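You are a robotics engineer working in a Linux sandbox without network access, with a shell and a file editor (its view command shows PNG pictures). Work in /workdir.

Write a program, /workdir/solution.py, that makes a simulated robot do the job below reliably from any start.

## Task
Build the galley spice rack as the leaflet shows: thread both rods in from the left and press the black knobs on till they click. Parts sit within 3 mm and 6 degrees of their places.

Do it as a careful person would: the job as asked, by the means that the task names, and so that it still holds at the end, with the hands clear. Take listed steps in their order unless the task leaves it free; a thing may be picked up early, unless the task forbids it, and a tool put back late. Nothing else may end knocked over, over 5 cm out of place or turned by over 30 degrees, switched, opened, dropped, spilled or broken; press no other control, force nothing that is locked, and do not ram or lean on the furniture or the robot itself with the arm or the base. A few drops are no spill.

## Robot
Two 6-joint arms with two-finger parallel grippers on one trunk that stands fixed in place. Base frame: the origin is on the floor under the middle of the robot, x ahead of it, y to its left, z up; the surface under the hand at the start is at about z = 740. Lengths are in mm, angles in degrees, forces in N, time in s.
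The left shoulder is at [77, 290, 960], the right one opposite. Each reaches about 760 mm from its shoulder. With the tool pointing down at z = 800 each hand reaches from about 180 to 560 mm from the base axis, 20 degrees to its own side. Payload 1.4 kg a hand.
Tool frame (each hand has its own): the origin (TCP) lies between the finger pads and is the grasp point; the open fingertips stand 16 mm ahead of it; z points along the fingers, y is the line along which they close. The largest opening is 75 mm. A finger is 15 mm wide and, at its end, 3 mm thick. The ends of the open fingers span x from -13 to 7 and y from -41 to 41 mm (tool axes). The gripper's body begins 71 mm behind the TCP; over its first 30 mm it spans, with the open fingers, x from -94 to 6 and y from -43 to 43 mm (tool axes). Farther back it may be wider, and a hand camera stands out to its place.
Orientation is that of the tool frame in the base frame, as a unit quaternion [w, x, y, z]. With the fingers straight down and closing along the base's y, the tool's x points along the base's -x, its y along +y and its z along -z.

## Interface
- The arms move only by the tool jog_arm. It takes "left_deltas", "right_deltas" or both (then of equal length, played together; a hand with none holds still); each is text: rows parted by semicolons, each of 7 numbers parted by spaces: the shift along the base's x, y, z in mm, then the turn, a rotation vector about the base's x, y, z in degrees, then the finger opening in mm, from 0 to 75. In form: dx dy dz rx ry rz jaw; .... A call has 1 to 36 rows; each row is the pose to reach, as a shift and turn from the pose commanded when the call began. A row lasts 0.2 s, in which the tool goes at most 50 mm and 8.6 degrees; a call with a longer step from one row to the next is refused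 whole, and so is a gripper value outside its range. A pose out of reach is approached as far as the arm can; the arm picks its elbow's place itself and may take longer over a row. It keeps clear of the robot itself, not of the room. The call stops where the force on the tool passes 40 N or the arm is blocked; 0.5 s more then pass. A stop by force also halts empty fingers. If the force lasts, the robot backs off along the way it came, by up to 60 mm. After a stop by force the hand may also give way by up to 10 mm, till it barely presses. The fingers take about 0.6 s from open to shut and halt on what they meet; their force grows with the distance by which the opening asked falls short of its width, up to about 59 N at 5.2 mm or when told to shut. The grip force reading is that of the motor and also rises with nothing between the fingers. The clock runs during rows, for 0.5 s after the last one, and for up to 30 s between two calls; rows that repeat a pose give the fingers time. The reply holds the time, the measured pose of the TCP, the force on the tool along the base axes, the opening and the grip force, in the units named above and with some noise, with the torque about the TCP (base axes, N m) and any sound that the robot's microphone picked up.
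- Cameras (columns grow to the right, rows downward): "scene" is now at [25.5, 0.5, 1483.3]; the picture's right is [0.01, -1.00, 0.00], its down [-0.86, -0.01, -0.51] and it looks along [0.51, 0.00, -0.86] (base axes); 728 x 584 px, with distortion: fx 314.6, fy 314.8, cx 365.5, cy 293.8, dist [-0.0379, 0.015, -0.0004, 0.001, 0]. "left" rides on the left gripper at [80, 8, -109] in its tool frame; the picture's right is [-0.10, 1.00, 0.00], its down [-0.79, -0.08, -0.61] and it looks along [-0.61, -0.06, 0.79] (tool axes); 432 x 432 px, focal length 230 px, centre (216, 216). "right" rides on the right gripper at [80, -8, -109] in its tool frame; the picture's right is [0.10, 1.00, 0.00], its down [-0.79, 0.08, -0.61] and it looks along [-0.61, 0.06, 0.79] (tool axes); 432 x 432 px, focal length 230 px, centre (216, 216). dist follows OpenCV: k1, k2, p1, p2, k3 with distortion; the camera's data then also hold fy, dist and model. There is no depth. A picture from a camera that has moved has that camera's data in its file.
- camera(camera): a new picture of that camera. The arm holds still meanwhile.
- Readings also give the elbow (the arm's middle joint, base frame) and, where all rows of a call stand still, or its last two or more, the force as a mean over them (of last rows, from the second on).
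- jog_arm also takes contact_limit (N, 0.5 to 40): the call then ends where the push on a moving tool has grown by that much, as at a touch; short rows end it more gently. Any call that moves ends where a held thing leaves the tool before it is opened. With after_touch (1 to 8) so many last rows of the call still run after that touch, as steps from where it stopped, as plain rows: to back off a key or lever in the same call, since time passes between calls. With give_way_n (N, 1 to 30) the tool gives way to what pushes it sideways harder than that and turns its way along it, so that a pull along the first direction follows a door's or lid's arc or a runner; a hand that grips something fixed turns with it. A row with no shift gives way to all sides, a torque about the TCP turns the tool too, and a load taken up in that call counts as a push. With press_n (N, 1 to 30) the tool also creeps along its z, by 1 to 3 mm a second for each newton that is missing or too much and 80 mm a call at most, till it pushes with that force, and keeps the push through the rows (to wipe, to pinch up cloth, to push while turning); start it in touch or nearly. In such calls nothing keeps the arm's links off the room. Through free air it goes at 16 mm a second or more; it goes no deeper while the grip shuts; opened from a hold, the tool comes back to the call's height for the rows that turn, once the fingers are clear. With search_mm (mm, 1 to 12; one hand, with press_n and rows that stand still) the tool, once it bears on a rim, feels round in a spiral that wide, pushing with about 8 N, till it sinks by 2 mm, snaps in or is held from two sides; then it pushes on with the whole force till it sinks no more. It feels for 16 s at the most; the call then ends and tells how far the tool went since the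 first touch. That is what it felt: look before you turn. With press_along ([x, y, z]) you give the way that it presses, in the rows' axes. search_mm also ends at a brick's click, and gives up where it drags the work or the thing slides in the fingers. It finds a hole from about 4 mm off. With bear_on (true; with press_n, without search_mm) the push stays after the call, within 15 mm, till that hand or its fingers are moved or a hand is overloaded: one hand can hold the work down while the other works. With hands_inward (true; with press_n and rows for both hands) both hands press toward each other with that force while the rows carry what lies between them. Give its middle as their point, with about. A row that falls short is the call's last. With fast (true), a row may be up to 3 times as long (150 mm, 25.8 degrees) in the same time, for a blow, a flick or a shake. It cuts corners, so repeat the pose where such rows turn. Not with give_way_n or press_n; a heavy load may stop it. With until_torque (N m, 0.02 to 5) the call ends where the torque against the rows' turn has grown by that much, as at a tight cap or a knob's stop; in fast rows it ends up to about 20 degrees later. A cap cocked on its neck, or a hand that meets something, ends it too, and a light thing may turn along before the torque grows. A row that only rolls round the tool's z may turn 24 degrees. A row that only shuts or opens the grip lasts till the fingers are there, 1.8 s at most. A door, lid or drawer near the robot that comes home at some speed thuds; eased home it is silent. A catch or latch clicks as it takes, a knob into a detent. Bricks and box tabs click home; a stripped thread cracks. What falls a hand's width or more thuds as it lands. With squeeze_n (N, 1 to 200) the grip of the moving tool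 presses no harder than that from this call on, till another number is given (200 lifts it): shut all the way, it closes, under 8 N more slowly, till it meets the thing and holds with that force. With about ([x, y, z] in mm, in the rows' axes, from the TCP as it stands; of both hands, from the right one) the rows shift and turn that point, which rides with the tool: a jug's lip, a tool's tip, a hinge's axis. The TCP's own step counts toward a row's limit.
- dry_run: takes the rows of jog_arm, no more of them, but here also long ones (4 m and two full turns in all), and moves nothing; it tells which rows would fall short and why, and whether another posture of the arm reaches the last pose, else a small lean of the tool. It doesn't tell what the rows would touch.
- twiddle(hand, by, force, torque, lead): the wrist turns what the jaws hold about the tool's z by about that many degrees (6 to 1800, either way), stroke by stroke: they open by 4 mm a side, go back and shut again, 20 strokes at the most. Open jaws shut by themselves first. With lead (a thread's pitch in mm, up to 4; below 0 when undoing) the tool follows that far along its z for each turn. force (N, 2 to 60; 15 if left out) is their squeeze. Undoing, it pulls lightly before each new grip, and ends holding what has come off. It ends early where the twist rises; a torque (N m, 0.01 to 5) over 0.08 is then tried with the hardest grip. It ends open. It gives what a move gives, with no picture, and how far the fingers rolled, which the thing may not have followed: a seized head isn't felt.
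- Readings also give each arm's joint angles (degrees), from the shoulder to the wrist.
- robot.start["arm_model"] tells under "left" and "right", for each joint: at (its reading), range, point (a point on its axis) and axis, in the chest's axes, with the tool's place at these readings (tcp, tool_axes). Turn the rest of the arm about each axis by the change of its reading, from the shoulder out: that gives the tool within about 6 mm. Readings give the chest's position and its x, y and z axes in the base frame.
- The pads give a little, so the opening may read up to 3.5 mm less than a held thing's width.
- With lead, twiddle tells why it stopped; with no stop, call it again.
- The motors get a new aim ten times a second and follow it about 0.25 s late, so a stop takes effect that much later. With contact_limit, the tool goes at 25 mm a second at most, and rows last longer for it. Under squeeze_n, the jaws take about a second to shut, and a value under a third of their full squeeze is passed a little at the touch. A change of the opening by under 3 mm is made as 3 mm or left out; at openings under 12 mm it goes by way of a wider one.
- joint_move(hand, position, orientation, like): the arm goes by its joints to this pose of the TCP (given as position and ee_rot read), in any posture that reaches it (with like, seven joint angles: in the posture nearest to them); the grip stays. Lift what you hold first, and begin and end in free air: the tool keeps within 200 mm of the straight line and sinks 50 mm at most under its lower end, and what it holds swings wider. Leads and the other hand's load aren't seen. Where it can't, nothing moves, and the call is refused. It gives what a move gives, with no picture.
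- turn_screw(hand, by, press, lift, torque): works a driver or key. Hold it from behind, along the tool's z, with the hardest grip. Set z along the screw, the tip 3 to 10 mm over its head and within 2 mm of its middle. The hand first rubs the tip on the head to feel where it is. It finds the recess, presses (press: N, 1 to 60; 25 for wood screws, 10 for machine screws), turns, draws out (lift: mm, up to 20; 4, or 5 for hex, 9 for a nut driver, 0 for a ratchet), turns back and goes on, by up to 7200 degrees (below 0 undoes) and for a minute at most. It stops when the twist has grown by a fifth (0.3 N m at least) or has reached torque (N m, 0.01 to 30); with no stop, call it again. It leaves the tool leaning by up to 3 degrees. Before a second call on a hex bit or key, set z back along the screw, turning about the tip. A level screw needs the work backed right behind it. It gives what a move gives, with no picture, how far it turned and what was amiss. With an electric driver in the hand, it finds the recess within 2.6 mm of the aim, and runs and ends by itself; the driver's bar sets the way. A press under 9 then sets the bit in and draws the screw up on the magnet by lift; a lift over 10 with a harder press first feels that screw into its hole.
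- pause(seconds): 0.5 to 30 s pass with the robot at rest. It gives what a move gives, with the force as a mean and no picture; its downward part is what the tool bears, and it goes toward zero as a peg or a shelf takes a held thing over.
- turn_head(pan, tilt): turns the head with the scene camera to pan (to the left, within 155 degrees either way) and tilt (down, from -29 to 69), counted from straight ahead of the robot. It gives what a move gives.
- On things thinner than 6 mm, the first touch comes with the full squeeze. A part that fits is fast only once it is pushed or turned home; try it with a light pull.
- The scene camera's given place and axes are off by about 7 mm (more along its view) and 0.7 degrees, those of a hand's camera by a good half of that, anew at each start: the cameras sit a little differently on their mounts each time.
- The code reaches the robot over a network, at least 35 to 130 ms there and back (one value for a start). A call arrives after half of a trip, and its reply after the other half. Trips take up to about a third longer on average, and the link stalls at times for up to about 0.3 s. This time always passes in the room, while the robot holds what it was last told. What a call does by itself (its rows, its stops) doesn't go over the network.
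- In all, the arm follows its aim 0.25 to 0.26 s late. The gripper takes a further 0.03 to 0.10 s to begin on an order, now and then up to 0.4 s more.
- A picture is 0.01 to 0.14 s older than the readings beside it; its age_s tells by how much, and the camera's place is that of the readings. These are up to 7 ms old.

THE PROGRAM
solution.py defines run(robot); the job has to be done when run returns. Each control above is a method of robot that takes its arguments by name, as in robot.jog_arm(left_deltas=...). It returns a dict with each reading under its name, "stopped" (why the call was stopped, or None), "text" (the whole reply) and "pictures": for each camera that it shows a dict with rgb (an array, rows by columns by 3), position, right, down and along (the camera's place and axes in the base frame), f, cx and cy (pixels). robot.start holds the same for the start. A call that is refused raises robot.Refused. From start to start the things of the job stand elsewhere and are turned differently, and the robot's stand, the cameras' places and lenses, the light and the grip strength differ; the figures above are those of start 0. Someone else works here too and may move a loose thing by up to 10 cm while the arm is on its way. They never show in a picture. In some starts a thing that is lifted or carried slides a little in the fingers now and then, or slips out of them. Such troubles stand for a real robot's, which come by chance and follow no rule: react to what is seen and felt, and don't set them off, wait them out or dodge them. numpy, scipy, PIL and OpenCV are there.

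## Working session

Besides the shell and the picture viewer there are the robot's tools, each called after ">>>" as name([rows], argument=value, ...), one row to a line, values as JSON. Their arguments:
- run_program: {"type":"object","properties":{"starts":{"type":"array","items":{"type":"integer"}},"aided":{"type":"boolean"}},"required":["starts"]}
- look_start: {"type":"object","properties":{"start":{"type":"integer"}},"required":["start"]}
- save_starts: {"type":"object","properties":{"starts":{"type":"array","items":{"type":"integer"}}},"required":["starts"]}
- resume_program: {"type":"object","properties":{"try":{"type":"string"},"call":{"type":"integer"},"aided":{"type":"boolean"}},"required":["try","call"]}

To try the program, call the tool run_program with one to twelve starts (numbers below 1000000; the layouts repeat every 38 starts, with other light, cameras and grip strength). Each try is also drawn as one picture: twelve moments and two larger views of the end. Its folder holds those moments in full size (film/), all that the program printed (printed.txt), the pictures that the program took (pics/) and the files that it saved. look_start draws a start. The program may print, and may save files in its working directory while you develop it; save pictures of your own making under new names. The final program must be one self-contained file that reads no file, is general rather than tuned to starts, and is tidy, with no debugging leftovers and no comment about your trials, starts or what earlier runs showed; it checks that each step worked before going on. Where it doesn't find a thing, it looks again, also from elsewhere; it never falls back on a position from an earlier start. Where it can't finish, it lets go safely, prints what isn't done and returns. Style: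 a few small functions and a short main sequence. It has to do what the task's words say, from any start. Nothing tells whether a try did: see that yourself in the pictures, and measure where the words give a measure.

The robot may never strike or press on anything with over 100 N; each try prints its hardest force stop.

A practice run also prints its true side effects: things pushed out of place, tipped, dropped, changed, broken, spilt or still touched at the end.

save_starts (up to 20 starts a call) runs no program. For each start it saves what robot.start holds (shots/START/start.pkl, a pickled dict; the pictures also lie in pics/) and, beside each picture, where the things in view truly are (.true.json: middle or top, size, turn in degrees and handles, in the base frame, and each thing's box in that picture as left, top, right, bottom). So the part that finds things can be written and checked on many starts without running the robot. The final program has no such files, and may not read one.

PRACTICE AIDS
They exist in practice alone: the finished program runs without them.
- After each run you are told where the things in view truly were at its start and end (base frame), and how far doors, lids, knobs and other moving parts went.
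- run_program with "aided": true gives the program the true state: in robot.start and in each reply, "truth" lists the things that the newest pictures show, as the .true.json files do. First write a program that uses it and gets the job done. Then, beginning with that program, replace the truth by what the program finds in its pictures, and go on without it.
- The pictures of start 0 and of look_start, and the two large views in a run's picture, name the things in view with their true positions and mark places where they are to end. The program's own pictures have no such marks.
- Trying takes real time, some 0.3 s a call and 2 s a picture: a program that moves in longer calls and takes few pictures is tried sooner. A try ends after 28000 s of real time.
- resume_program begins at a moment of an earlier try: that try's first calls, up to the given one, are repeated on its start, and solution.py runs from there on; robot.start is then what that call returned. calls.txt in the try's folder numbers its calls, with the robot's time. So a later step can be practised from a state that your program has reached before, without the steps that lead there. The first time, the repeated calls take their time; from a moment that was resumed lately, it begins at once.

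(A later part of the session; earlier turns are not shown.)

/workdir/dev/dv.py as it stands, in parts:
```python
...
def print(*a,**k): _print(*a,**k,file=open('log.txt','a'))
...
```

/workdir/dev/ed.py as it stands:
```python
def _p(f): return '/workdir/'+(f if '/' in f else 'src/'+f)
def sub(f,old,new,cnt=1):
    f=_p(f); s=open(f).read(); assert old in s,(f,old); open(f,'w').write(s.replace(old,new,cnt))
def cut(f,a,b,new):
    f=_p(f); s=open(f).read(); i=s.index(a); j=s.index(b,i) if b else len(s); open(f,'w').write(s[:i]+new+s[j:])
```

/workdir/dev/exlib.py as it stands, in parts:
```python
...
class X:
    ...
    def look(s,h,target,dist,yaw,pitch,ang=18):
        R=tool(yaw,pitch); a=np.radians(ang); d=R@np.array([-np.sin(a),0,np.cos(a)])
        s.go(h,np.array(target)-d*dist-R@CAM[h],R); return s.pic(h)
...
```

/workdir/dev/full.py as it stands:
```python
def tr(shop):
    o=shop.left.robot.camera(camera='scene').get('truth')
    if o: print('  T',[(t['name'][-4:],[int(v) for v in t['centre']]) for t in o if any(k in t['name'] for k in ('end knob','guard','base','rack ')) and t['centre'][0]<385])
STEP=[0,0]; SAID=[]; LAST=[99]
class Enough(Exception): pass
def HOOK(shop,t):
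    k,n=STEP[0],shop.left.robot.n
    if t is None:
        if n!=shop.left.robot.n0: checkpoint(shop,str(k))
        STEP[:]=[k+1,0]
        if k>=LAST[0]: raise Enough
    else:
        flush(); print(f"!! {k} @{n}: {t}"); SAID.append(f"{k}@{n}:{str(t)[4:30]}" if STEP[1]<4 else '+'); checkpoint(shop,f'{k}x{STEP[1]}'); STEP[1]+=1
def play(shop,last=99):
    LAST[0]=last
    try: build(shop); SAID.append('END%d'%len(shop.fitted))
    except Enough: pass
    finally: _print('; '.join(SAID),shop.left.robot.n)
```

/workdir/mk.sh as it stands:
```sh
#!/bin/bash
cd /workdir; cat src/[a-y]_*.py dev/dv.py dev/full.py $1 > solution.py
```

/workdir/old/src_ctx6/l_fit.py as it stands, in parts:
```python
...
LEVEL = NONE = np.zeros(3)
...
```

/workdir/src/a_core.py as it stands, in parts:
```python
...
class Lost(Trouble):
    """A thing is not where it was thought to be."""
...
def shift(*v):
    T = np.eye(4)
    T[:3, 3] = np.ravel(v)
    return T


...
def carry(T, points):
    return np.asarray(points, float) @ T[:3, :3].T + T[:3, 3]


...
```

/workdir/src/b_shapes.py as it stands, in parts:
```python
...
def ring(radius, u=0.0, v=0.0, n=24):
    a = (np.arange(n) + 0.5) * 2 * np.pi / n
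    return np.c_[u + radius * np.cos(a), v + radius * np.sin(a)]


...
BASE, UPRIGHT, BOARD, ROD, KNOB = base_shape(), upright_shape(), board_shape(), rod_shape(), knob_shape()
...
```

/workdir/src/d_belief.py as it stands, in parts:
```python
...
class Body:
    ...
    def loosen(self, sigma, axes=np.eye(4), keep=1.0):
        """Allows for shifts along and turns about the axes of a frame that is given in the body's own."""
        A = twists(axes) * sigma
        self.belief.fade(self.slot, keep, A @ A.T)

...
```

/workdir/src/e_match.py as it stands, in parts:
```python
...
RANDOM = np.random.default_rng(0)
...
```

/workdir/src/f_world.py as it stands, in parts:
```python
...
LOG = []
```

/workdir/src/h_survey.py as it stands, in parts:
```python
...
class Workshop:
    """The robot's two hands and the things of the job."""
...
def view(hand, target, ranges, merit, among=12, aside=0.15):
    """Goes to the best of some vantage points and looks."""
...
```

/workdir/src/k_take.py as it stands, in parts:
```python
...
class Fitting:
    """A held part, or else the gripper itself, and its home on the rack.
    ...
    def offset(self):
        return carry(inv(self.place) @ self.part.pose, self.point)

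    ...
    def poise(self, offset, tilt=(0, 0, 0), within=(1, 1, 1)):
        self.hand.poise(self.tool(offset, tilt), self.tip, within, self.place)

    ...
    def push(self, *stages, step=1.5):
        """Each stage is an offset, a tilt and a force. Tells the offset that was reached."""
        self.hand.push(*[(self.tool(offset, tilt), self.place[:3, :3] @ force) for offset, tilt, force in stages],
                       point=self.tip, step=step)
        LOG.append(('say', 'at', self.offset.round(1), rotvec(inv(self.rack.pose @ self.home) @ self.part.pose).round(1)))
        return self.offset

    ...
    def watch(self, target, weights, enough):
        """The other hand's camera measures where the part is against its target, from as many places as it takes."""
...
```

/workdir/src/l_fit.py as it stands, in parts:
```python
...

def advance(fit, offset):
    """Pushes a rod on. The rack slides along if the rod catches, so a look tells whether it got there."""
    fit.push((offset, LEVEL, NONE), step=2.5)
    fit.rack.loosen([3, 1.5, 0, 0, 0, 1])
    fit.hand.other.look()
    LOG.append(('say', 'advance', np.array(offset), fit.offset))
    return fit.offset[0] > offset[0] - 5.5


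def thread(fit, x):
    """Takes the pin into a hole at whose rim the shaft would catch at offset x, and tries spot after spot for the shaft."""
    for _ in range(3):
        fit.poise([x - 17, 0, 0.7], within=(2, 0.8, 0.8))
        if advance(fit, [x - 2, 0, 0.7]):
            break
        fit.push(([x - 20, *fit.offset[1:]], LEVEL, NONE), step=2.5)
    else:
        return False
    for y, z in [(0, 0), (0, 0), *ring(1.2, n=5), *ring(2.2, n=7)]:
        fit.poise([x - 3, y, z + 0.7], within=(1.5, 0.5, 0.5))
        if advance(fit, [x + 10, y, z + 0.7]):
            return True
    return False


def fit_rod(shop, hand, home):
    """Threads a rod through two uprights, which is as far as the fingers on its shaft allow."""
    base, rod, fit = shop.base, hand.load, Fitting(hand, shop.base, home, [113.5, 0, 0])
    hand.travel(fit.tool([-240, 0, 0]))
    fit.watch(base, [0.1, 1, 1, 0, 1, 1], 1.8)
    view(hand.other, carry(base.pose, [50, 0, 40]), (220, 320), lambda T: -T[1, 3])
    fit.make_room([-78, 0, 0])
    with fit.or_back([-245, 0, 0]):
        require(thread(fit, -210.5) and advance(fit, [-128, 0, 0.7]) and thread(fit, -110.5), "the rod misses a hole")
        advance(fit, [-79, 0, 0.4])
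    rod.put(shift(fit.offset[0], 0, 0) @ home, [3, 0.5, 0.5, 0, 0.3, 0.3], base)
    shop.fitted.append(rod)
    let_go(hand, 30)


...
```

```bash
cd /workdir && cat dev/q14.py && cat dev/dv.py && ls runs | tail -30
```

```text
import glob,re,collections
C=collections.Counter(); rows=[]
for f in sorted(glob.glob('/workdir/runs/0[6-9]*/log.txt')):
    if int(f.split('/')[3][:3])<68: continue
    t=open(f).read()
    A=[([float(v) for v in a.split()],[float(v) for v in b.split()]) for a,b in re.findall(r'\[advance \[([^\]]*)\] \[([^\]]*)\]\]',t)]
    seq=[]
    for a,b in A+[([0,0,0],[0,0,0])]:
        if seq and a[0]!=seq[-1][0][0]:
            C[seq[0][0][0],len(seq)]+=1
            if len(seq)>2: rows.append((f.split('/')[3],seq[0][0][0],[(s[0][1],round(s[0][2]-.7,1),round(s[1][0]-s[0][0]),round(s[1][1],1),round(s[1][2],1)) for s in seq]))
            seq=[]
        seq.append((a,b))
print(sorted(C.items()))
for r in rows: print(*r)


# ================================================================ development harness
import pickle, time, sys, os, traceback
np.set_printoptions(precision=2,suppress=True,linewidth=170)
class Rec:
    def __init__(s,r): s.r=r; s.start=r.start; s.log=[]; s.Refused=r.Refused; s.truth={}; s.n0=0
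    def __getstate__(s): return {'n0':s.n0+len(s.log)}
    def __setstate__(s,d): s.__dict__.update(d)
    def __getattr__(s,n):
        f=getattr(s.r,n)
        def g(**k):
            o=f(**k); s.log.append((n,k,o))
            if o.get('stopped'): print('   STOP',s.n,n,o['stopped'])
            for l in o['text'].split('\n'):
                if 'out of reach' in l or 'fall short' in l or 'leant' in l or 'sound' in l or 'hear' in l or 'click' in l or 'thud' in l: print('   SOUND',s.n,l[:150])
            return o
        return g
    @property
    def n(s): return s.n0+len(s.log)
    def save(s): open('n0','w').write(str(s.n0)); pickle.dump((s.start,s.log),open('log.pkl','wb'))
def overlay(rgb,pic,C,W,s=2):
    im=cv2.resize(rgb,None,fx=s,fy=s,interpolation=cv2.INTER_CUBIC)
    for b in W.known():
        v=View(pic,C,b.pose,*W.scene([b]))
        for p,ba,o in zip((v.uv+.5)*s-.5,v.bare,v.outline): cv2.circle(im,(int(round(p[0]*8)),int(round(p[1]*8))),5,(0,255,0) if ba else (0,255,255) if o else (255,0,255),-1,cv2.LINE_AA,3)
    return im
_look=Hand.look; LOUD=[1]
def look(s,*a,**k):
    flush(); os.makedirs('ov',exist_ok=True); Pk(open(f'ov/{s.robot.n+1:03d}.pkl','wb')).dump(s); o=_look(s,*a,**k); pickle.dump(s.robot.log[-1][2]['pictures'][s.name],open(f'ov/{s.robot.n:03d}.shot','wb'))
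    LOG[:]=[l for l in LOG if LOUD[0]>1 or (LOUD[0] and l[0]!='gripper' and l[3]>(90 if l[2]>.5 else 25) or l[0] in LOUD[1:])]; LOG and (print(f'  look {s.robot.n} {s.name[0]}',end=' '), flush(True))
    cv2.imwrite(f'ov/{s.robot.n:03d}.jpg',overlay(s.robot.log[-1][2]['pictures'][s.name]['rgb'],s.picture,s.camera.pose,s.world)[:700,:,::-1],[1,92])
    return o
Hand.look=look
def fmt(l):
    if l[0]=='search': return f'    search {l[1]}{l[2][:4]}'
    if l[0]=='poise': return f'[poise {l[1]} {l[2].round(1)}]'
    if l[0]=='say': return '['+' '.join(str(np.round(x,2)) if not isinstance(x,str) else x for x in l[1:])+']'
    return f'{l[0][:9]}{"*" if l[1]>1 else ""}:{l[2]:.2f}/{l[3]:.0f}/{np.linalg.norm(l[4][:3]):.1f}'
OUT=[]
_print=print
def print(*a,**k): _print(*a,**k,file=open('log.txt','a'))
def flush(force=False):
    LOG[:]=[l for l in LOG if LOUD[0]>1 or not (l[0]=='say' and l[1]=='push' or l[0]=='poise' and l[1]<8)]
    if LOG or force: print(' '.join(map(fmt,LOG)).replace('np.float64',''))
    del LOG[:]
SHAPES={k:v for k,v in globals().items() if isinstance(v,Shape)}
class Pk(pickle.Pickler):
    def persistent_id(s,o):
        if isinstance(o,Shape):
            for k,v in SHAPES.items():
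                if v is o: return ('S',k)
        if isinstance(o,Grip): return ('G',tuple(o))
        if isinstance(o,Picture) or (isinstance(o,np.ndarray) and o.ndim==3 and o.dtype==np.uint8): return ('N',None)
        if isinstance(o,type) and o.__name__ in ('Workshop','World','Hand','Body','Rec','Shape'): return ('S',o.__name__)
class Up(pickle.Unpickler):
    def persistent_load(s,p): return globals()[p[1]] if p[0]=='S' else Grip(*p[1]) if p[0]=='G' else None
def checkpoint(shop,name):
    flush(); print(f'== {name} at call {shop.left.robot.n} t={shop.left.reply["t"]} cpu={time.process_time():.0f}')
    for h in shop.hands: h.reply={k:v for k,v in h.reply.items() if k!='pictures'}
    Pk(open(f'ck_{name}.pkl','wb')).dump(shop)
def restore(robot,path):
    shop=Up(open(path,'rb')).load(); n0=shop.left.robot.n0; robot.n0=n0
    shop.world.screens=[]; shop.robot=robot
    if not hasattr(shop,'bad_sites'): shop.bad_sites=[]
    if not hasattr(shop,'balks'): shop.balks=[]
    for b,s in zip([*shop.uprights,shop.board,*shop.rods],[(0,shift(x,7,23)) for x in (-52,0,52)]+[(1,shift(0,0,6))]+[(2,shift(0,y,21)) for y in (-24,24)]): b.seat=(shop.holders[s[0]],s[1])
    for b in [shop.base,*shop.holders,*shop.knobs]: b.seat=(None,None)
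    for h in shop.hands:
        h.robot=robot; h.picture=Picture({'f':230,'cx':216,'cy':216,'rgb':np.ones((432,432,3))},1)
        if not hasattr(h,'drift'): h.drift=np.zeros(6)
        if not hasattr(h,'force'): h.force=np.zeros(3)
        if not hasattr(h,'doubt'): h.friction,h.sense,h.doubt=FRICTION,np.zeros(6),np.tile(np.eye(2)*.3**2,(6,1,1))
    if shop.surveyed: shop.world.fixtures[0]=BENCH
    return shop
def show(T): return np.r_[T[:3,3],rotvec(T)]
def truth(shop,name):
    o=shop.left.robot.camera(camera='scene'); return [(t['centre'],t['yaw'],t['tilt']) for t in o.get('truth',[]) if name in t['name']]
def run(robot):
    robot=Rec(robot)
    try: main(robot)
    except Exception: flush(); print(traceback.format_exc()); _print(traceback.format_exc()[-600:])
    finally: flush(); robot.save()

086_start29
086_start30
087_start27
088_start1
088_start10
088_start11
088_start2
088_start6
088_start7
088_start8
088_start9
089_start10
089_start9
090_start2
090_start21
090_start22
090_start28
090_start3
090_start6
091_start114
091_start115
091_start116
091_start117
091_start118
091_start119
091_start120
091_start121
091_start122
091_start123
092_start115
```

```bash
cd /workdir && cat > dev/q15.py <<'E'
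import glob,re,collections,numpy as np
ok=[];
for f in sorted(glob.glob('/workdir/runs/0[6-9]*/log.txt')):
    if int(f.split('/')[3][:3])<68: continue
    t=open(f).read()
    for line in t.split('\n'):
        pass
    A=[([float(v) for v in a.split()],[float(v) for v in b.split()]) for a,b in re.findall(r'\[advance \[([^\]]*)\] \[([^\]]*)\]\]',t)]
    for a,b in A:
        if b[0]>a[0]-5.5: ok.append((a[0],*b[1:],b[0]-a[0]))
ok=np.array(ok)
for x in np.unique(ok[:,0]):
    m=ok[ok[:,0]==x]; print(x,len(m),np.percentile(m[:,1],[0,2,50,98,100]).round(1),np.percentile(m[:,2],[0,2,50,98,100]).round(1),np.percentile(m[:,3],[0,2,50,98,100]).round(1))
E
python3 dev/q15.py; python3 dev/q14.py; grep -n "doubt\|advance" runs/092_start115/log.txt | tail -12 | cut -c1-400
```

```text
-212.5 108 [-4.2 -2.9 -0.   2.4  2.9] [-2.6 -2.1  0.3  2.6  2.7] [-4.6 -4.3 -0.6  1.3  1.6]
-200.5 97 [-2.3 -1.9 -0.2  1.4  1.6] [-2.8 -1.5  0.2  2.4  3. ] [-5.4 -5.  -1.3  0.5  2.2]
-128.0 95 [-3.1 -2.3 -0.5  1.2  1.4] [-2.3 -1.6  0.5  2.2  2.4] [-4.2 -3.2 -1.   1.2  2.3]
-112.5 94 [-2.2 -1.6 -0.3  1.1  1.3] [-3.2 -1.4  0.5  2.2  4.4] [-5.  -2.6 -0.5  1.3  1.5]
-100.5 94 [-1.7 -1.5 -0.2  1.4  1.5] [-2.6 -1.4  0.2  1.5  1.5] [-4.6 -3.8 -1.1  0.9  1.4]
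-79.0 90 [-2.1 -1.8 -0.3  1.3  1.9] [-2.2 -2.   0.1  1.3  1.5] [-5.5 -4.2 -0.9  0.7  2.3]
[((-212.5, 1), 103), ((-212.5, 2), 3), ((-212.5, 3), 1), ((-212.5, 13), 1), ((-200.5, 1), 92), ((-200.5, 2), 3), ((-200.5, 3), 2), ((-200.5, 8), 1), ((-200.5, 11), 1), ((-200.5, 14), 9), ((-128.0, 1), 97), ((-112.5, 1), 93), ((-112.5, 2), 1), ((-112.5, 3), 1), ((-100.5, 1), 90), ((-100.5, 2), 3), ((-100.5, 5), 1), ((-79.0, 1), 94)]
068_start33 -212.5 [(0.0, 0.0, -7, 1.9, -4.3), (0.0, 0.0, -7, -4.3, -2.6), (0.0, 0.0, -1, 0.3, -1.6)]
069_start18 -200.5 [(0.0, 0.0, -15, 3.2, 1.2), (0.0, 0.0, -15, 5.2, 1.3), (0.97, 0.7, -16, 4.4, 1.1), (-0.37, 1.1, -16, 4.3, 2.9), (-1.2, 0.0, -16, 2.6, 0.9), (-0.37, -1.1, -16, 3.8, 0.6), (0.97, -0.7, -17, 6.0, -0.3), (1.98, 0.9, -17, 5.1, 1.1)]
075_start13 -212.5 [(0.0, 0.0, -10, -1.3, -3.4), (0.0, 0.0, -11, -2.3, 0.3), (0.0, 0.0, -11, 2.5, -0.9), (0.0, 0.0, -10, -0.8, -2.4), (0.0, 0.0, -10, 0.9, -2.0), (0.0, 0.0, -10, -1.7, -1.3), (0.0, 0.0, -7, -2.5, -2.5), (0.0, 0.0, -7, 2.3, -2.0), (0.0, 0.0, -7, 0.5, -0.8), (0.0, 0.0, -7, -0.7, -0.3), (0.0, 0.0, -7, 1.6, -1.8), (0.0, 0.0, -7, 2.1, -0.6), (0.0, 0.0, -3, -0.0, 0.2)]
075_start13 -200.5 [(0.0, 0.0, -14, 0.8, 2.6), (0.0, 0.0, -15, 8.4, -1.1), (0.97, 0.7, -14, 6.9, 0.1), (-0.37, 1.1, -15, 0.8, 0.3), (-1.2, 0.0, -15, 6.2, 0.5), (-0.37, -1.1, -14, 5.2, -0.6), (0.97, -0.7, -14, 5.2, 1.5), (1.98, 0.9, -14, 3.8, 3.4), (0.49, 2.1, -14, 3.0, 3.8), (-1.37, 1.7, -14, 1.3, 3.0), (-2.2, 0.0, -14, -1.6, -2.5)]
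075_start13 -200.5 [(0.0, 0.0, -9, -1.2, -1.4), (0.0, 0.0, -9, -1.4, -2.3), (0.97, 0.7, -9, 3.7, -0.9), (-0.37, 1.1, -9, -1.8, -2.8), (-1.2, 0.0, -9, 0.6, -1.8), (-0.37, -1.1, -9, 0.5, -1.8), (0.97, -0.7, -9, 6.6, -2.8), (1.98, 0.9, -9, 4.1, 0.9), (0.49, 2.1, -9, 2.7, 1.9), (-1.37, 1.7, -9, 0.2, 0.2), (-2.2, 0.0, -9, 0.5, -2.8), (-1.37, -1.7, -9, -2.2, -5.2), (0.49, -2.1, -9, -0.7, -5.0), (1.98, -0.9, -9, 2.6, -1.7)]
075_start13 -200.5 [(0.0, 0.0, -6, -2.2, -1.1), (0.0, 0.0, -6, -1.1, -0.3), (0.97, 0.7, -6, 2.0, 0.6), (-0.37, 1.1, -6, -0.1, 0.3), (-1.2, 0.0, -6, -1.6, -0.6), (-0.37, -1.1, -6, -0.9, -0.6), (0.97, -0.7, -6, 0.8, -1.7), (1.98, 0.9, -6, 2.5, -0.2), (0.49, 2.1, -6, 2.2, 1.7), (-1.37, 1.7, -6, -0.7, -0.3), (-2.2, 0.0, -6, -1.8, -2.7), (-1.37, -1.7, -6, -0.9, -4.6), (0.49, -2.1, -6, 2.5, -5.9), (1.98, -0.9, -6, 4.0, -3.7)]
075_start13 -200.5 [(0.0, 0.0, -8, -2.5, -3.0), (0.0, 0.0, -8, 5.0, -2.1), (0.97, 0.7, -8, 0.4, -0.8), (-0.37, 1.1, -8, 0.8, -0.4), (-1.2, 0.0, -8, 0.7, -1.2), (-0.37, -1.1, -8, -0.7, -3.2), (0.97, -0.7, -8, 1.3, -2.1), (1.98, 0.9, -8, 1.8, -0.4), (0.49, 2.1, -8, 1.9, 1.4), (-1.37, 1.7, -8, -1.2, 0.1), (-2.2, 0.0, -8, -0.5, 0.2), (-1.37, -1.7, -8, 0.3, -4.5), (0.49, -2.1, -8, 1.1, -1.6), (1.98, -0.9, -8, 7.6, -2.4)]
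075_start13 -200.5 [(0.0, 0.0, -8, -0.9, -0.7), (0.0, 0.0, -8, -1.9, -0.1), (0.97, 0.7, -8, -0.3, -0.5), (-0.37, 1.1, -8, 1.2, -0.3), (-1.2, 0.0, -8, -2.0, -1.5), (-0.37, -1.1, -8, -4.7, -2.7), (0.97, -0.7, -8, 1.6, -3.5), (1.98, 0.9, -8, 1.6, -1.5), (0.49, 2.1, -8, 4.6, 1.9), (-1.37, 1.7, -8, 0.1, 0.4), (-2.2, 0.0, -8, 1.1, -1.3), (-1.37, -1.7, -8, 1.6, -1.4), (0.49, -2.1, -8, 3.9, -2.4), (1.98, -0.9, -8, 0.1, -2.6)]
075_start13 -200.5 [(0.0, 0.0, -8, 1.0, -1.4), (0.0, 0.0, -8, 1.8, -1.5), (0.97, 0.7, -8, 2.9, -0.1), (-0.37, 1.1, -8, -3.1, -1.3), (-1.2, 0.0, -8, -1.2, -1.0), (-0.37, -1.1, -8, 1.0, -1.3), (0.97, -0.7, -8, 5.4, 1.1), (1.98, 0.9, -8, 0.7, -1.5), (0.49, 2.1, -7, -2.0, -1.7), (-1.37, 1.7, -7, -1.4, -0.2), (-2.2, 0.0, -8, -0.5, -2.4), (-1.37, -1.7, -8, -1.6, -5.5), (0.49, -2.1, -7, 0.9, -5.4), (1.98, -0.9, -8, 4.7, -4.5)]
075_start13 -200.5 [(0.0, 0.0, -8, -2.7, -4.4), (0.0, 0.0, -8, 0.5, -1.7), (0.97, 0.7, -8, -0.2, -2.0), (-0.37, 1.1, -7, -2.6, -0.3), (-1.2, 0.0, -7, -2.3, -1.5), (-0.37, -1.1, -8, -0.1, -2.5), (0.97, -0.7, -7, 4.5, -0.6), (1.98, 0.9, -8, -0.1, -2.3), (0.49, 2.1, -7, -0.1, -1.4), (-1.37, 1.7, -7, -2.2, 2.0), (-2.2, 0.0, -8, -2.8, -4.9), (-1.37, -1.7, -7, 0.8, -1.5), (0.49, -2.1, -7, 0.1, -6.0), (1.98, -0.9, -7, 1.6, -3.1)]
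075_start13 -200.5 [(0.0, 0.0, -6, -1.6, -1.8), (0.0, 0.0, -7, -0.1, -2.4), (0.97, 0.7, -7, 2.3, -0.4), (-0.37, 1.1, -7, -2.6, -1.5), (-1.2, 0.0, -7, 0.7, -4.1), (-0.37, -1.1, -7, 0.2, -4.0), (0.97, -0.7, -7, 1.1, -2.3), (1.98, 0.9, -6, 3.8, -0.1), (0.49, 2.1, -7, 0.6, -0.9), (-1.37, 1.7, -7, -0.2, -0.8), (-2.2, 0.0, -7, -1.1, -2.1), (-1.37, -1.7, -7, 1.6, -3.5), (0.49, -2.1, -7, 2.7, -4.5), (1.98, -0.9, -7, 2.4, -2.6)]
075_start13 -200.5 [(0.0, 0.0, -7, -1.1, -0.5), (0.0, 0.0, -7, -0.9, -0.4), (0.97, 0.7, -7, 0.4, -1.4), (-0.37, 1.1, -7, -1.0, 0.9), (-1.2, 0.0, -7, -1.2, -5.2), (-0.37, -1.1, -7, -4.3, -2.2), (0.97, -0.7, -7, -2.0, -2.0), (1.98, 0.9, -7, 2.5, -0.7), (0.49, 2.1, -7, -1.4, 1.1), (-1.37, 1.7, -7, 0.3, -1.5), (-2.2, 0.0, -6, -4.3, -1.9), (-1.37, -1.7, -6, -5.8, -1.5), (0.49, -2.1, -6, -2.8, -4.7), (1.98, -0.9, -7, 2.5, -1.9)]
075_start13 -200.5 [(0.0, 0.0, -9, -2.4, 1.3), (0.0, 0.0, -9, 1.0, -2.1), (0.97, 0.7, -9, -1.5, -0.9), (-0.37, 1.1, -9, -1.1, -1.7), (-1.2, 0.0, -9, -3.0, -2.8), (-0.37, -1.1, -9, 0.1, -4.2), (0.97, -0.7, -9, 4.3, -2.5), (1.98, 0.9, -9, 4.8, 0.4), (0.49, 2.1, -9, 0.3, 1.9), (-1.37, 1.7, -9, -0.5, 0.6), (-2.2, 0.0, -9, -4.0, -1.7), (-1.37, -1.7, -9, -1.3, -3.8), (0.49, -2.1, -9, 5.2, -0.5), (1.98, -0.9, -9, 3.3, -2.5)]
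076_start26 -200.5 [(0.0, 0.0, -6, -0.6, -0.9), (0.0, 0.0, -6, -1.4, -0.7), (0.97, 0.7, -4, -1.2, 0.4)]
076_start32 -112.5 [(0.0, 0.0, -7, -2.4, -0.4), (0.0, 0.0, -7, -1.9, 0.1), (0.0, 0.0, -7, 0.3, 0.5)]
076_start32 -100.5 [(0.0, 0.0, -7, 0.1, 0.2), (0.0, 0.0, -6, -0.2, 0.3), (0.97, 0.7, -6, 0.5, -0.5), (-0.37, 1.1, -7, -0.1, -1.4), (-1.2, 0.0, -3, -0.7, -0.0)]
085_start20 -200.5 [(0.0, 0.0, -7, -0.7, 1.2), (0.0, 0.0, -7, -0.4, 1.3), (0.97, 0.7, -3, 0.2, 2.4)]
40:[advance [-112.5    0.     0.7] [-113.62    0.52    0.95]] [at [-101.3    0.1   -0.4] [0.3 0.2 0.2]]
41:[advance [-100.5    0.     0.7] [-101.05   -0.4    -0.41]] [at [-82.1  -0.6  -0.7] [0.3 0.4 0.6]]
42:[advance [-79.    0.    0.4] [-82.03  -0.68  -0.75]]
52:[doubt 9.2]
53:[doubt 1.84]
54:[doubt 1.55]
56:[advance [-212.5    0.     0.7] [-214.21   -0.9     1.19]] [at [-199.7   -0.1   -1.1] [0.2 0.1 0.1]]
57:[advance [-200.5    0.     0.7] [-199.26   -0.07   -1.19]] [at [-127.6    0.6   -1. ] [-0.  -0.1  0.3]]
58:[advance [-128.     0.     0.7] [-127.4     0.77   -0.66]] [at [-113.6   -0.    -0.7] [0.2 0.4 0.1]]
59:[advance [-112.5    0.     0.7] [-113.75    0.26   -0.58]] [at [-102.7    0.1   -0.8] [0.3 0.2 0.1]]
60:[advance [-100.5    0.     0.7] [-102.66    0.28   -0.83]] [at [-79.4  -0.4  -0.1] [ 0.4  0.1 -0.2]]
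62:[advance [-79.    0.    0.4] [-78.91  -0.51  -0.03]]
```

```bash
cd /workdir && grep -n "def ring" -A4 src/*.py; cat > dev/q16.py <<'E'
import glob,re,collections,numpy as np
for f in sorted(glob.glob('/workdir/runs/0[7-9]*/log.txt'))[-60:]:
    t=open(f).read()
    T=re.findall(r'\[(doubt [\d.]+|advance \[-212.5|advance \[-200.5|seated|presser)',t)
    s=[];out=[]
    for i,x in enumerate(T):
        if x.startswith('doubt'): s.append(x[6:])
        else:
            if x=='advance [-212.5' and s:
                n=0
                for y in T[i:]:
                    if y.startswith('advance'): n+=1
                    else: break
                out.append('/'.join(s[1:])+(f'!{n}' if n>2 else ''))
            s=[]
    if out: print(f.split('/')[3],*out,end=' | ')
E
python3 dev/q16.py
```

```text
src/b_shapes.py:14:def ring(radius, u=0.0, v=0.0, n=24):
src/b_shapes.py-15-    a = (np.arange(n) + 0.5) * 2 * np.pi / n
src/b_shapes.py-16-    return np.c_[u + radius * np.cos(a), v + radius * np.sin(a)]
src/b_shapes.py-17-
src/b_shapes.py-18-
076_start29 1.92/1.54 1.72 | 076_start30 2.33/2.09/1.59 1.79 | 076_start31 1.8/1.62 2.15/1.62 | 076_start32 2.89/1.55 2.11/1.74 3.15/1.84/1.54 | 076_start35 2.93/1.64 1.91/1.41 | 076_start53 2.35/1.23 2.78/1.41 | 084_start10 1.9/1.57 1.84/1.65 | 084_start11 1.74 | 084_start12 2.01/1.6 2.42/2.03/1.56 | 084_start14 3.24/2.5/2.15 2.26/1.74 | 084_start15 2.94/2.02/1.24 1.73 | 084_start16 1.77 | 084_start9 1.59 1.86/1.58 | 085_start17 3.05/2.18/1.55 2.26/1.74 | 085_start18 2.63/2.13/1.44 2.05/1.77 | 085_start19 1.68 1.59 | 085_start20 7.98/1.91/1.62!4 1.58 | 085_start21 2.34/1.72 2.08/1.6 | 085_start22 2.19/1.84/1.43 2.16/1.71 | 085_start23 2.2/1.59 | 085_start24 2.32/1.81/1.5 | 086_start23 2.5/1.61 2.14/1.46!3 | 086_start25 2.0/1.61 1.97/1.56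 | 086_start26 1.87/1.62 1.71 | 086_start27 2.29/1.95/1.73 2.09/1.32 | 086_start28 2.14/1.68!3 2.49/1.84/1.32 | 086_start29 2.22/1.87/1.61 1.77 | 086_start30 1.94/1.57 1.93/1.67 | 092_start115 1.98/1.53 1.84/1.55 | 
```

```bash
cd /workdir && python3 - <<'E'
exec(open('dev/ed.py').read())
cut('src/l_fit.py','def advance(fit, offset):','def fit_rod(', '''def advance(fit, offset):
    """Pushes a rod on. The rack slides along if the rod catches, so a look tells whether it got there."""
    fit.push((offset, LEVEL, NONE), step=2.5)
    fit.rack.loosen([3, 1.5, 0, 0, 0, 1])
    eye = fit.hand.other
    if not (eye.look().get(fit.rack) or oversee(eye, fit.rack).get(fit.rack)):
        raise Lost(fit.rack)
    LOG.append(('say', 'advance', np.array(offset), fit.offset))
    return fit.offset[0] > offset[0] - 5.5 and np.abs(fit.offset[1:]).max() < 5


def oversee(eye, rack):
    """Looks at the rack from the right, out of a rod's way."""
    return view(eye, carry(rack.pose, [50, 0, 40]), (220, 320), lambda T: -T[1, 3])


def thread(fit, x):
    """Takes the pin into a hole at whose rim the shaft would catch at offset x, and tries a few spots for the shaft."""
    for _ in range(3):
        fit.poise([x - 17, 0, 0.7], within=(2, 0.8, 0.8))
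        if advance(fit, [x - 2, 0, 0.7]):
            break
        fit.push(([x - 20, *fit.offset[1:]], LEVEL, NONE), step=2.5)
    else:
        return False
    for y, z in [(0, 0), (0, 0), *RANDOM.permutation(ring(1.5, n=5))[:2]]:
        fit.poise([x - 3, y, z + 0.7], within=(1.5, 0.5, 0.5))
        if advance(fit, [x + 10, y, z + 0.7]):
            return True
    return False


''')
sub('src/l_fit.py','''    fit.watch(base, [0.1, 1, 1, 0, 1, 1], 1.8)
    view(hand.other, carry(base.pose, [50, 0, 40]), (220, 320), lambda T: -T[1, 3])
''','''    fit.watch(base, [0.1, 1, 1, 0, 1, 1], 1.6)
    oversee(hand.other, base)
''')
E
sed -n 62,125p src/l_fit.py; cat src/d_belief.py | sed -n 1,90p
```

```text
def softness(hand, T, rack):
    """By how many mm a newton the tool gives at a pose: along the rack and, counting less, across it.
    A pose from which a hard press would have to be commanded beyond a joint's limit counts as very soft."""
    with hand.imagined(T):
        levers = hand.joint_levers(T[:3, 3]) @ rack.pose[:3, :2]
        gives = levers * 0.18 / np.pi / STIFFNESS[:, None]
        beyond = (np.abs(hand.q + 35 * hand.side * gives[:, 0]) - HIGHEST + 3).max()
    return (levers * gives).sum(0) @ [1, 0.4] + max(beyond, 0)


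def pressing_pose(hand, rack, point, start):
    """The stiffest clear pose, in the rack's frame, for pressing along it on a point with the shut fingertips."""
    things = hand.obstacles()
    poses = [hand_down(point, yaw + 90 - 90 * hand.side, pitch) @ turn(0, 0, spin)
             for yaw in range(-30, 31, 10) for pitch in range(45, 86, 5) for spin in range(-180, 180, 15)]
    poses = [G @ shift(-np.clip(G[0, :3] * 60 * hand.side, [-6.8, -2.8, 16], [6.8, 2.8, 16])) for G in poses]
    near, far = (rack.pose @ shift(x, 0, 0) for x in (0, start - 20 * hand.side))
    poses = [G for G in poses if min(hand.leeway(near @ G), hand.leeway(far @ G)) > 5]
    walls = [thing for thing in things if thing[0] not in (ROD, KNOB)]
    for G in sorted(poses, key=lambda G: softness(hand, near @ G, rack)):
        if hand.clearance(far @ G, things, 0) > 12 and hand.clearance(near @ G @ shift(0, 0, -12), walls, 0) > 6:
            return G
    raise NoWay(f"the {hand.name} hand can't press on the rack")


def presser(hand, rack, point, start):
    """Brings the shut fingertips to just before a thing that is to be pressed from an offset to a point."""
    G = pressing_pose(hand, rack, point, start)
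    fit = Fitting(hand, rack, G, carry(inv(G), point))
    LOG.append(('say', 'presser', softness(hand, rack.pose @ fit.home, rack), show(fit.home)))
    hand.travel(fit.tool([start - 20 * hand.side, 0, 14]), 0)
    hand.look()
    hand.glide(fit.tool([start - 15 * hand.side, 0, 0]), 3)
    fit.poise([start - 6 * hand.side, 0, 0], within=(3, 2, 2))
    return fit


def press(fits, force):
    """Two hands press toward each other along the rack; the one that holds the knob also keeps the rack down.
    True if something snaps in."""
    paths = {}
    for fit in fits:
        across = [0, 0, -0.1 * force] if fit.hand.load else fit.offset * [0, -0.2, -0.2]
        push = fit.place[:3, :3] @ (force * fit.hand.side * EX + across)
        paths[fit.hand] = fit.hand.pushing([(fit.tool(fit.offset * [1, 0, 0]), push)], fit.tip, 1.5)
    rows = max(map(len, paths.values()))
    drive({hand: path + path[-1:] * (rows - len(path)) for hand, path in paths.items()})
    LOG.append(('say', 'press', force, *[f.offset.round(1) for f in fits]))
    return "snap" in fits[0].hand.reply["text"]


def advance(fit, offset):
    """Pushes a rod on. The rack slides along if the rod catches, so a look tells whether it got there."""
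    fit.push((offset, LEVEL, NONE), step=2.5)
    fit.rack.loosen([3, 1.5, 0, 0, 0, 1])
    eye = fit.hand.other
    if not (eye.look().get(fit.rack) or oversee(eye, fit.rack).get(fit.rack)):
        raise Lost(fit.rack)
    LOG.append(('say', 'advance', np.array(offset), fit.offset))
    return fit.offset[0] > offset[0] - 5.5 and np.abs(fit.offset[1:]).max() < 5


def oversee(eye, rack):


# ---------------------------------------------------------------- what is known, and how well

class Belief:
    """A Kalman filter over the arms' errors and the places of all things."""

    def __init__(self):
        self.P, self.members = np.zeros((0, 0)), []

    def enlist(self, member, sigma):
        member.slot = slice(len(self.P), len(self.P) + len(sigma))
        self.P = block_diag(self.P, np.diag(np.square(sigma)))
        self.members.append(member)

    def between(self, a, b):
        """How b moves against a (None: the room), in b's axes, with each error."""
        return np.linalg.solve(twists(b.pose), b.motion() - (a.motion() if a else 0))

    def spread(self, a, b):
        J = self.between(a, b)
        return J @ self.P @ J.T

    def fuse(self, a, b, seen, information):
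        """Takes in that b was seen at this pose in a's frame."""
        total = np.zeros(len(self.P))
        for _ in range(3):
            J = self.between(a, b)
            miss = step_of(inv(b.pose) @ (a.pose if a else np.eye(4)) @ seen)
            gain = self.P @ J.T @ np.linalg.solve(np.eye(6) + information @ J @ self.P @ J.T, information)
            step = gain @ (miss + J @ total) - total
            total += step
            for member in self.members:
                member.correct(step[member.slot])
        self.P = self.P - gain @ J @ self.P
        self.P = (self.P + self.P.T) / 2

    def fade(self, slot, keep, noise):
        """Keeps a share of what is known about some errors and adds new noise (a covariance) to them."""
        self.P[slot] *= keep
        self.P[:, slot] *= keep
        self.P[slot, slot] += noise


class Body:
    """A rigid thing that lies in the room or rides on another body or on a hand."""

    def __init__(self, belief, name, shape, local, sigma, parent=None):
        self.belief, self.name, self.shape = belief, name, shape
        self.local, self.parent, self.seat = local, parent, (parent, local)
        self.found = False
        belief.enlist(self, sigma)

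    @property
    def located(self):
        return self.parent.located if self.parent else self.found

    @property
    def pose(self):
        return self.parent.pose @ self.local if self.parent else self.local

    @property
    def lead(self):
        """What it stands on that lies in the room."""
        return self.parent.lead if isinstance(self.parent, Body) else self

    @property
    def middle(self):
        return carry(self.pose, self.shape.middle)

    def motion(self):
        J = self.parent.motion() if self.parent else np.zeros((6, len(self.belief.P)))
        J[:, self.slot] = twists(self.pose)
        return J

    def correct(self, step):
        self.local = self.local @ nudge(step)

    def rides_on(self, other):
        return self is other or (self.parent is not None and self.parent.rides_on(other))

    def attach(self, parent):
        """Stays where it is but moves with this parent from now on."""
        change = np.eye(len(self.belief.P))
        change[self.slot] = self.belief.between(parent, self)
        self.belief.P = change @ self.belief.P @ change.T
        self.local, self.parent = inv(parent.pose) @ self.pose if parent else self.pose, parent

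    def loosen(self, sigma, axes=np.eye(4), keep=1.0):
        """Allows for shifts along and turns about the axes of a frame that is given in the body's own."""
```

```bash
cd /workdir && cat > dev/e30.py <<'E'
_watch=Fitting.watch; DONE=[]
def watch(s,target,weights,enough):
    _watch(s,target,weights,enough)
    if s.part.shape is ROD and s.part not in DONE:
        DONE.append(s.part); a=RANDOM.uniform(0,6.3); d=RANDOM.uniform(3,5)
        s.home=shift(0,d*np.cos(a),d*np.sin(a))@s.home; print('BIAS',d*np.cos(a),d*np.sin(a))
Fitting.watch=watch
def main(robot):
    LOUD[:]=[0,'say']; shop=Workshop(robot); play(shop,8); tr(shop)
E
./mk.sh dev/e30.py
```

```text
(no output)
```

>>> run_program(starts=[1,13,18,32], aided=true)

```text
start 1: the program ran to its end; ended at 948 s after 434 calls; force stops 0; side effects: none; picture: runs/093_start1/film.png
truly, at the start (base frame, mm): spice rack base middle [413.0, -89.0, 749.0], turned 73.0 degrees; rack upright middle [420.0, 261.0, 797.0], turned -97.0 degrees; rack upright middle [413.0, 209.0, 797.0], turned -97.0 degrees; rack upright middle [407.0, 158.0, 797.0], turned -97.0 degrees; rack back board middle [551.0, 167.0, 788.0], turned -111.0 degrees; guard rail rod middle [549.0, -252.0, 761.0], turned -97.0 degrees; guard rail rod middle [597.0, -258.0, 761.0], turned -97.0 degrees; rail end knob middle [406.0, -278.0, 750.0], turned 90.0 degrees; rail end knob middle [465.0, -295.0, 750.0], turned 70.0 degrees; upright holder middle [407.0, 210.0, 751.0], turned -97.0 degrees; back board holder middle [551.0, 167.0, 752.0], turned -111.0 degrees; rail rest middle [574.0, -252.0, 751.0], turned -97.0 degrees; power outlet middle [515.0, 330.0, 760.0], turned -90.0 degrees; battery gauge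 middle [430.0, 390.0, 759.0], turned -90.0 degrees; charging outlet middle [515.0, 400.0, 760.0], turned -90.0 degrees; dimmer knob middle [590.0, 330.0, 750.0], turned -90.0 degrees
truly, at the end (base frame, mm): spice rack base middle [329.0, -23.0, 749.0], turned -90.0 degrees; rack upright middle [331.0, 76.0, 793.0], turned -90.0 degrees; rack upright middle [330.0, -24.0, 792.0], turned -90.0 degrees; rack upright middle [330.0, -123.0, 793.0], turned -90.0 degrees; rack back board middle [358.0, -23.0, 801.0], turned 90.0 degrees; guard rail rod middle [302.0, -26.0, 785.0], turned 180.0 degrees; guard rail rod middle [302.0, -27.0, 817.0], turned 0.0 degrees; rail end knob middle [406.0, -278.0, 750.0], turned 90.0 degrees; rail end knob middle [465.0, -295.0, 750.0], turned 70.0 degrees; upright holder middle [405.0, 210.0, 751.0], turned -96.0 degrees; back board holder middle [551.0, 167.0, 752.0], turned -110.0 degrees; rail rest middle [573.0, -252.0, 751.0], turned -97.0 degrees; power outlet middle [515.0, 330.0, 760.0], turned -90.0 degrees; charging outlet middle [515.0, 400.0, 760.0], turned -90.0 degrees; dimmer knob middle [590.0, 330.0, 750.0], turned -90.0 degrees; dimmer unit middle [590.0, 400.0, 762.0], turned -90.0 degrees
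 433

start 13: the program ran to its end; ended at 846 s after 371 calls; force stops 0; side effects: none; picture: runs/093_start13/film.png
truly, at the start (base frame, mm): spice rack base middle [328.0, -41.0, 749.0], turned 45.0 degrees; rack upright middle [429.0, 242.0, 797.0], turned -108.0 degrees; rack upright middle [414.0, 192.0, 797.0], turned -108.0 degrees; rack upright middle [398.0, 143.0, 797.0], turned -108.0 degrees; rack back board middle [591.0, 97.0, 788.0], turned -68.0 degrees; guard rail rod middle [552.0, -188.0, 761.0], turned -116.0 degrees; guard rail rod middle [595.0, -209.0, 761.0], turned -116.0 degrees; rail end knob middle [463.0, -237.0, 750.0], turned 71.0 degrees; rail end knob middle [456.0, -298.0, 750.0], turned 110.0 degrees; battery gauge middle [430.0, 390.0, 759.0], turned -90.0 degrees; rail rest middle [575.0, -196.0, 751.0], turned -116.0 degrees; switch panel middle [470.0, 585.0, 765.0], turned -90.0 degrees; charging outlet middle [515.0, 400.0, 760.0], turned -90.0 degrees; power outlet middle [515.0, 330.0, 760.0], turned -90.0 degrees; upright holder middle [407.0, 194.0, 751.0], turned -108.0 degrees; dimmer unit middle [590.0, 400.0, 762.0], turned -90.0 degrees
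truly, at the end (base frame, mm): spice rack base middle [320.0, -17.0, 749.0], turned -88.0 degrees; rack upright middle [324.0, -117.0, 793.0], turned -88.0 degrees; rack upright middle [321.0, -18.0, 792.0], turned -88.0 degrees; rack upright middle [317.0, 82.0, 793.0], turned -88.0 degrees; rack back board middle [348.0, -16.0, 801.0], turned -88.0 degrees; guard rail rod middle [293.0, -22.0, 785.0], turned -178.0 degrees; guard rail rod middle [293.0, -22.0, 817.0], turned -178.0 degrees; rail end knob middle [463.0, -237.0, 750.0], turned 71.0 degrees; rail end knob middle [456.0, -298.0, 750.0], turned 110.0 degrees; upright holder middle [406.0, 194.0, 751.0], turned -107.0 degrees; rail rest middle [573.0, -200.0, 751.0], turned -119.0 degrees; battery gauge middle [430.0, 390.0, 759.0], turned -90.0 degrees; power outlet middle [515.0, 330.0, 760.0], turned -90.0 degrees; back board holder middle [589.0, 96.0, 752.0], turned -68.0 degrees; charging outlet middle [515.0, 400.0, 760.0], turned -90.0 degrees; dimmer knob middle [590.0, 330.0, 750.0], turned -90.0 degrees
 370

start 18: the program ran to its end; ended at 1028 s after 466 calls; force stops 0; side effects: none; picture: runs/093_start18/film.png
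truly, at the start (base frame, mm): spice rack base middle [369.0, -119.0, 749.0], turned 154.0 degrees; rack upright middle [454.0, 148.0, 797.0], turned -100.0 degrees; rack upright middle [445.0, 97.0, 797.0], turned -100.0 degrees; rack upright middle [435.0, 46.0, 797.0], turned -100.0 degrees; rack back board middle [582.0, -26.0, 788.0], turned -71.0 degrees; guard rail rod middle [560.0, -292.0, 761.0], turned -94.0 degrees; guard rail rod middle [608.0, -296.0, 761.0], turned -94.0 degrees; rail end knob middle [328.0, -294.0, 750.0], turned 98.0 degrees; rail end knob middle [378.0, -397.0, 750.0], turned 56.0 degrees; battery gauge middle [430.0, 290.0, 759.0], turned -90.0 degrees; switch panel middle [470.0, 485.0, 765.0], turned -90.0 degrees; charging outlet middle [515.0, 300.0, 760.0], turned -90.0 degrees; power outlet middle [515.0, 230.0, 760.0], turned -90.0 degrees; rail rest middle [584.0, -292.0, 751.0], turned -94.0 degrees; dimmer unit middle [590.0, 300.0, 762.0], turned -90.0 degrees; upright holder middle [438.0, 98.0, 751.0], turned -100.0 degrees
truly, at the end (base frame, mm): spice rack base middle [291.0, -6.0, 749.0], turned -89.0 degrees; rack upright middle [291.0, -6.0, 792.0], turned -89.0 degrees; rack upright middle [293.0, -106.0, 793.0], turned -89.0 degrees; rack upright middle [290.0, 94.0, 793.0], turned -89.0 degrees; rack back board middle [319.0, -5.0, 801.0], turned -89.0 degrees; guard rail rod middle [264.0, -9.0, 785.0], turned -179.0 degrees; guard rail rod middle [264.0, -10.0, 817.0], turned 1.0 degrees; rail end knob middle [328.0, -294.0, 750.0], turned 98.0 degrees; rail end knob middle [378.0, -397.0, 750.0], turned 56.0 degrees; upright holder middle [437.0, 98.0, 751.0], turned -100.0 degrees; battery gauge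 middle [430.0, 290.0, 759.0], turned -90.0 degrees; power outlet middle [515.0, 230.0, 760.0], turned -90.0 degrees; charging outlet middle [515.0, 300.0, 760.0], turned -90.0 degrees; rail rest middle [583.0, -291.0, 751.0], turned -95.0 degrees; back board holder middle [578.0, -27.0, 752.0], turned -71.0 degrees; dimmer knob middle [590.0, 230.0, 750.0], turned -90.0 degrees
 465

start 32: the program ran to its end; ended at 438 s after 171 calls; force stops 0; side effects: none; picture: runs/093_start32/film.png
truly, at the start (base frame, mm): spice rack base middle [241.0, -174.0, 749.0], turned -96.0 degrees; rack upright middle [396.0, 133.0, 797.0], turned -84.0 degrees; rack upright middle [402.0, 82.0, 797.0], turned -84.0 degrees; rack upright middle [407.0, 30.0, 797.0], turned -84.0 degrees; rack back board middle [524.0, 6.0, 788.0], turned -104.0 degrees; guard rail rod middle [531.0, -312.0, 761.0], turned -82.0 degrees; guard rail rod middle [578.0, -305.0, 761.0], turned -82.0 degrees; rail end knob middle [447.0, -220.0, 750.0], turned 73.0 degrees; rail end knob middle [346.0, -361.0, 750.0], turned 83.0 degrees; battery gauge middle [430.0, 340.0, 759.0], turned -90.0 degrees; charging outlet middle [515.0, 350.0, 760.0], turned -90.0 degrees; switch panel middle [470.0, 535.0, 765.0], turned -90.0 degrees; power outlet middle [515.0, 280.0, 760.0], turned -90.0 degrees; dimmer unit middle [590.0, 350.0, 762.0], turned -90.0 degrees; dimmer knob middle [590.0, 280.0, 750.0], turned -90.0 degrees; upright holder middle [395.0, 81.0, 751.0], turned -84.0 degrees
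truly, at the end (base frame, mm): spice rack base middle [203.0, -261.0, 749.0], turned -97.0 degrees; rack upright middle [396.0, 133.0, 797.0], turned -84.0 degrees; rack upright middle [402.0, 82.0, 797.0], turned -84.0 degrees; rack upright middle [324.0, -192.0, 744.0], turned 1.0 degrees; rack back board middle [524.0, 6.0, 788.0], turned -104.0 degrees; guard rail rod middle [531.0, -312.0, 761.0], turned -82.0 degrees; guard rail rod middle [578.0, -305.0, 761.0], turned -82.0 degrees; rail end knob middle [447.0, -220.0, 750.0], turned 73.0 degrees; rail end knob middle [346.0, -361.0, 750.0], turned 83.0 degrees; battery gauge middle [430.0, 340.0, 759.0], turned -90.0 degrees; charging outlet middle [515.0, 350.0, 760.0], turned -90.0 degrees; switch panel middle [470.0, 535.0, 765.0], turned -90.0 degrees; power outlet middle [515.0, 280.0, 760.0], turned -90.0 degrees; rail rest middle [554.0, -306.0, 751.0], turned -82.0 degrees; dimmer unit middle [590.0, 350.0, 762.0], turned -90.0 degrees; upright holder middle [395.0, 81.0, 751.0], turned -84.0 degrees
1@128:upright can't be handed ov; 1@133:base is not where it was; 1@148:upright can't be handed ov; 1@148:upright can't be handed ov; +; +; +; +; +; +; +; +; +; +; 2@159:upright is not where it wa; END0 170
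```

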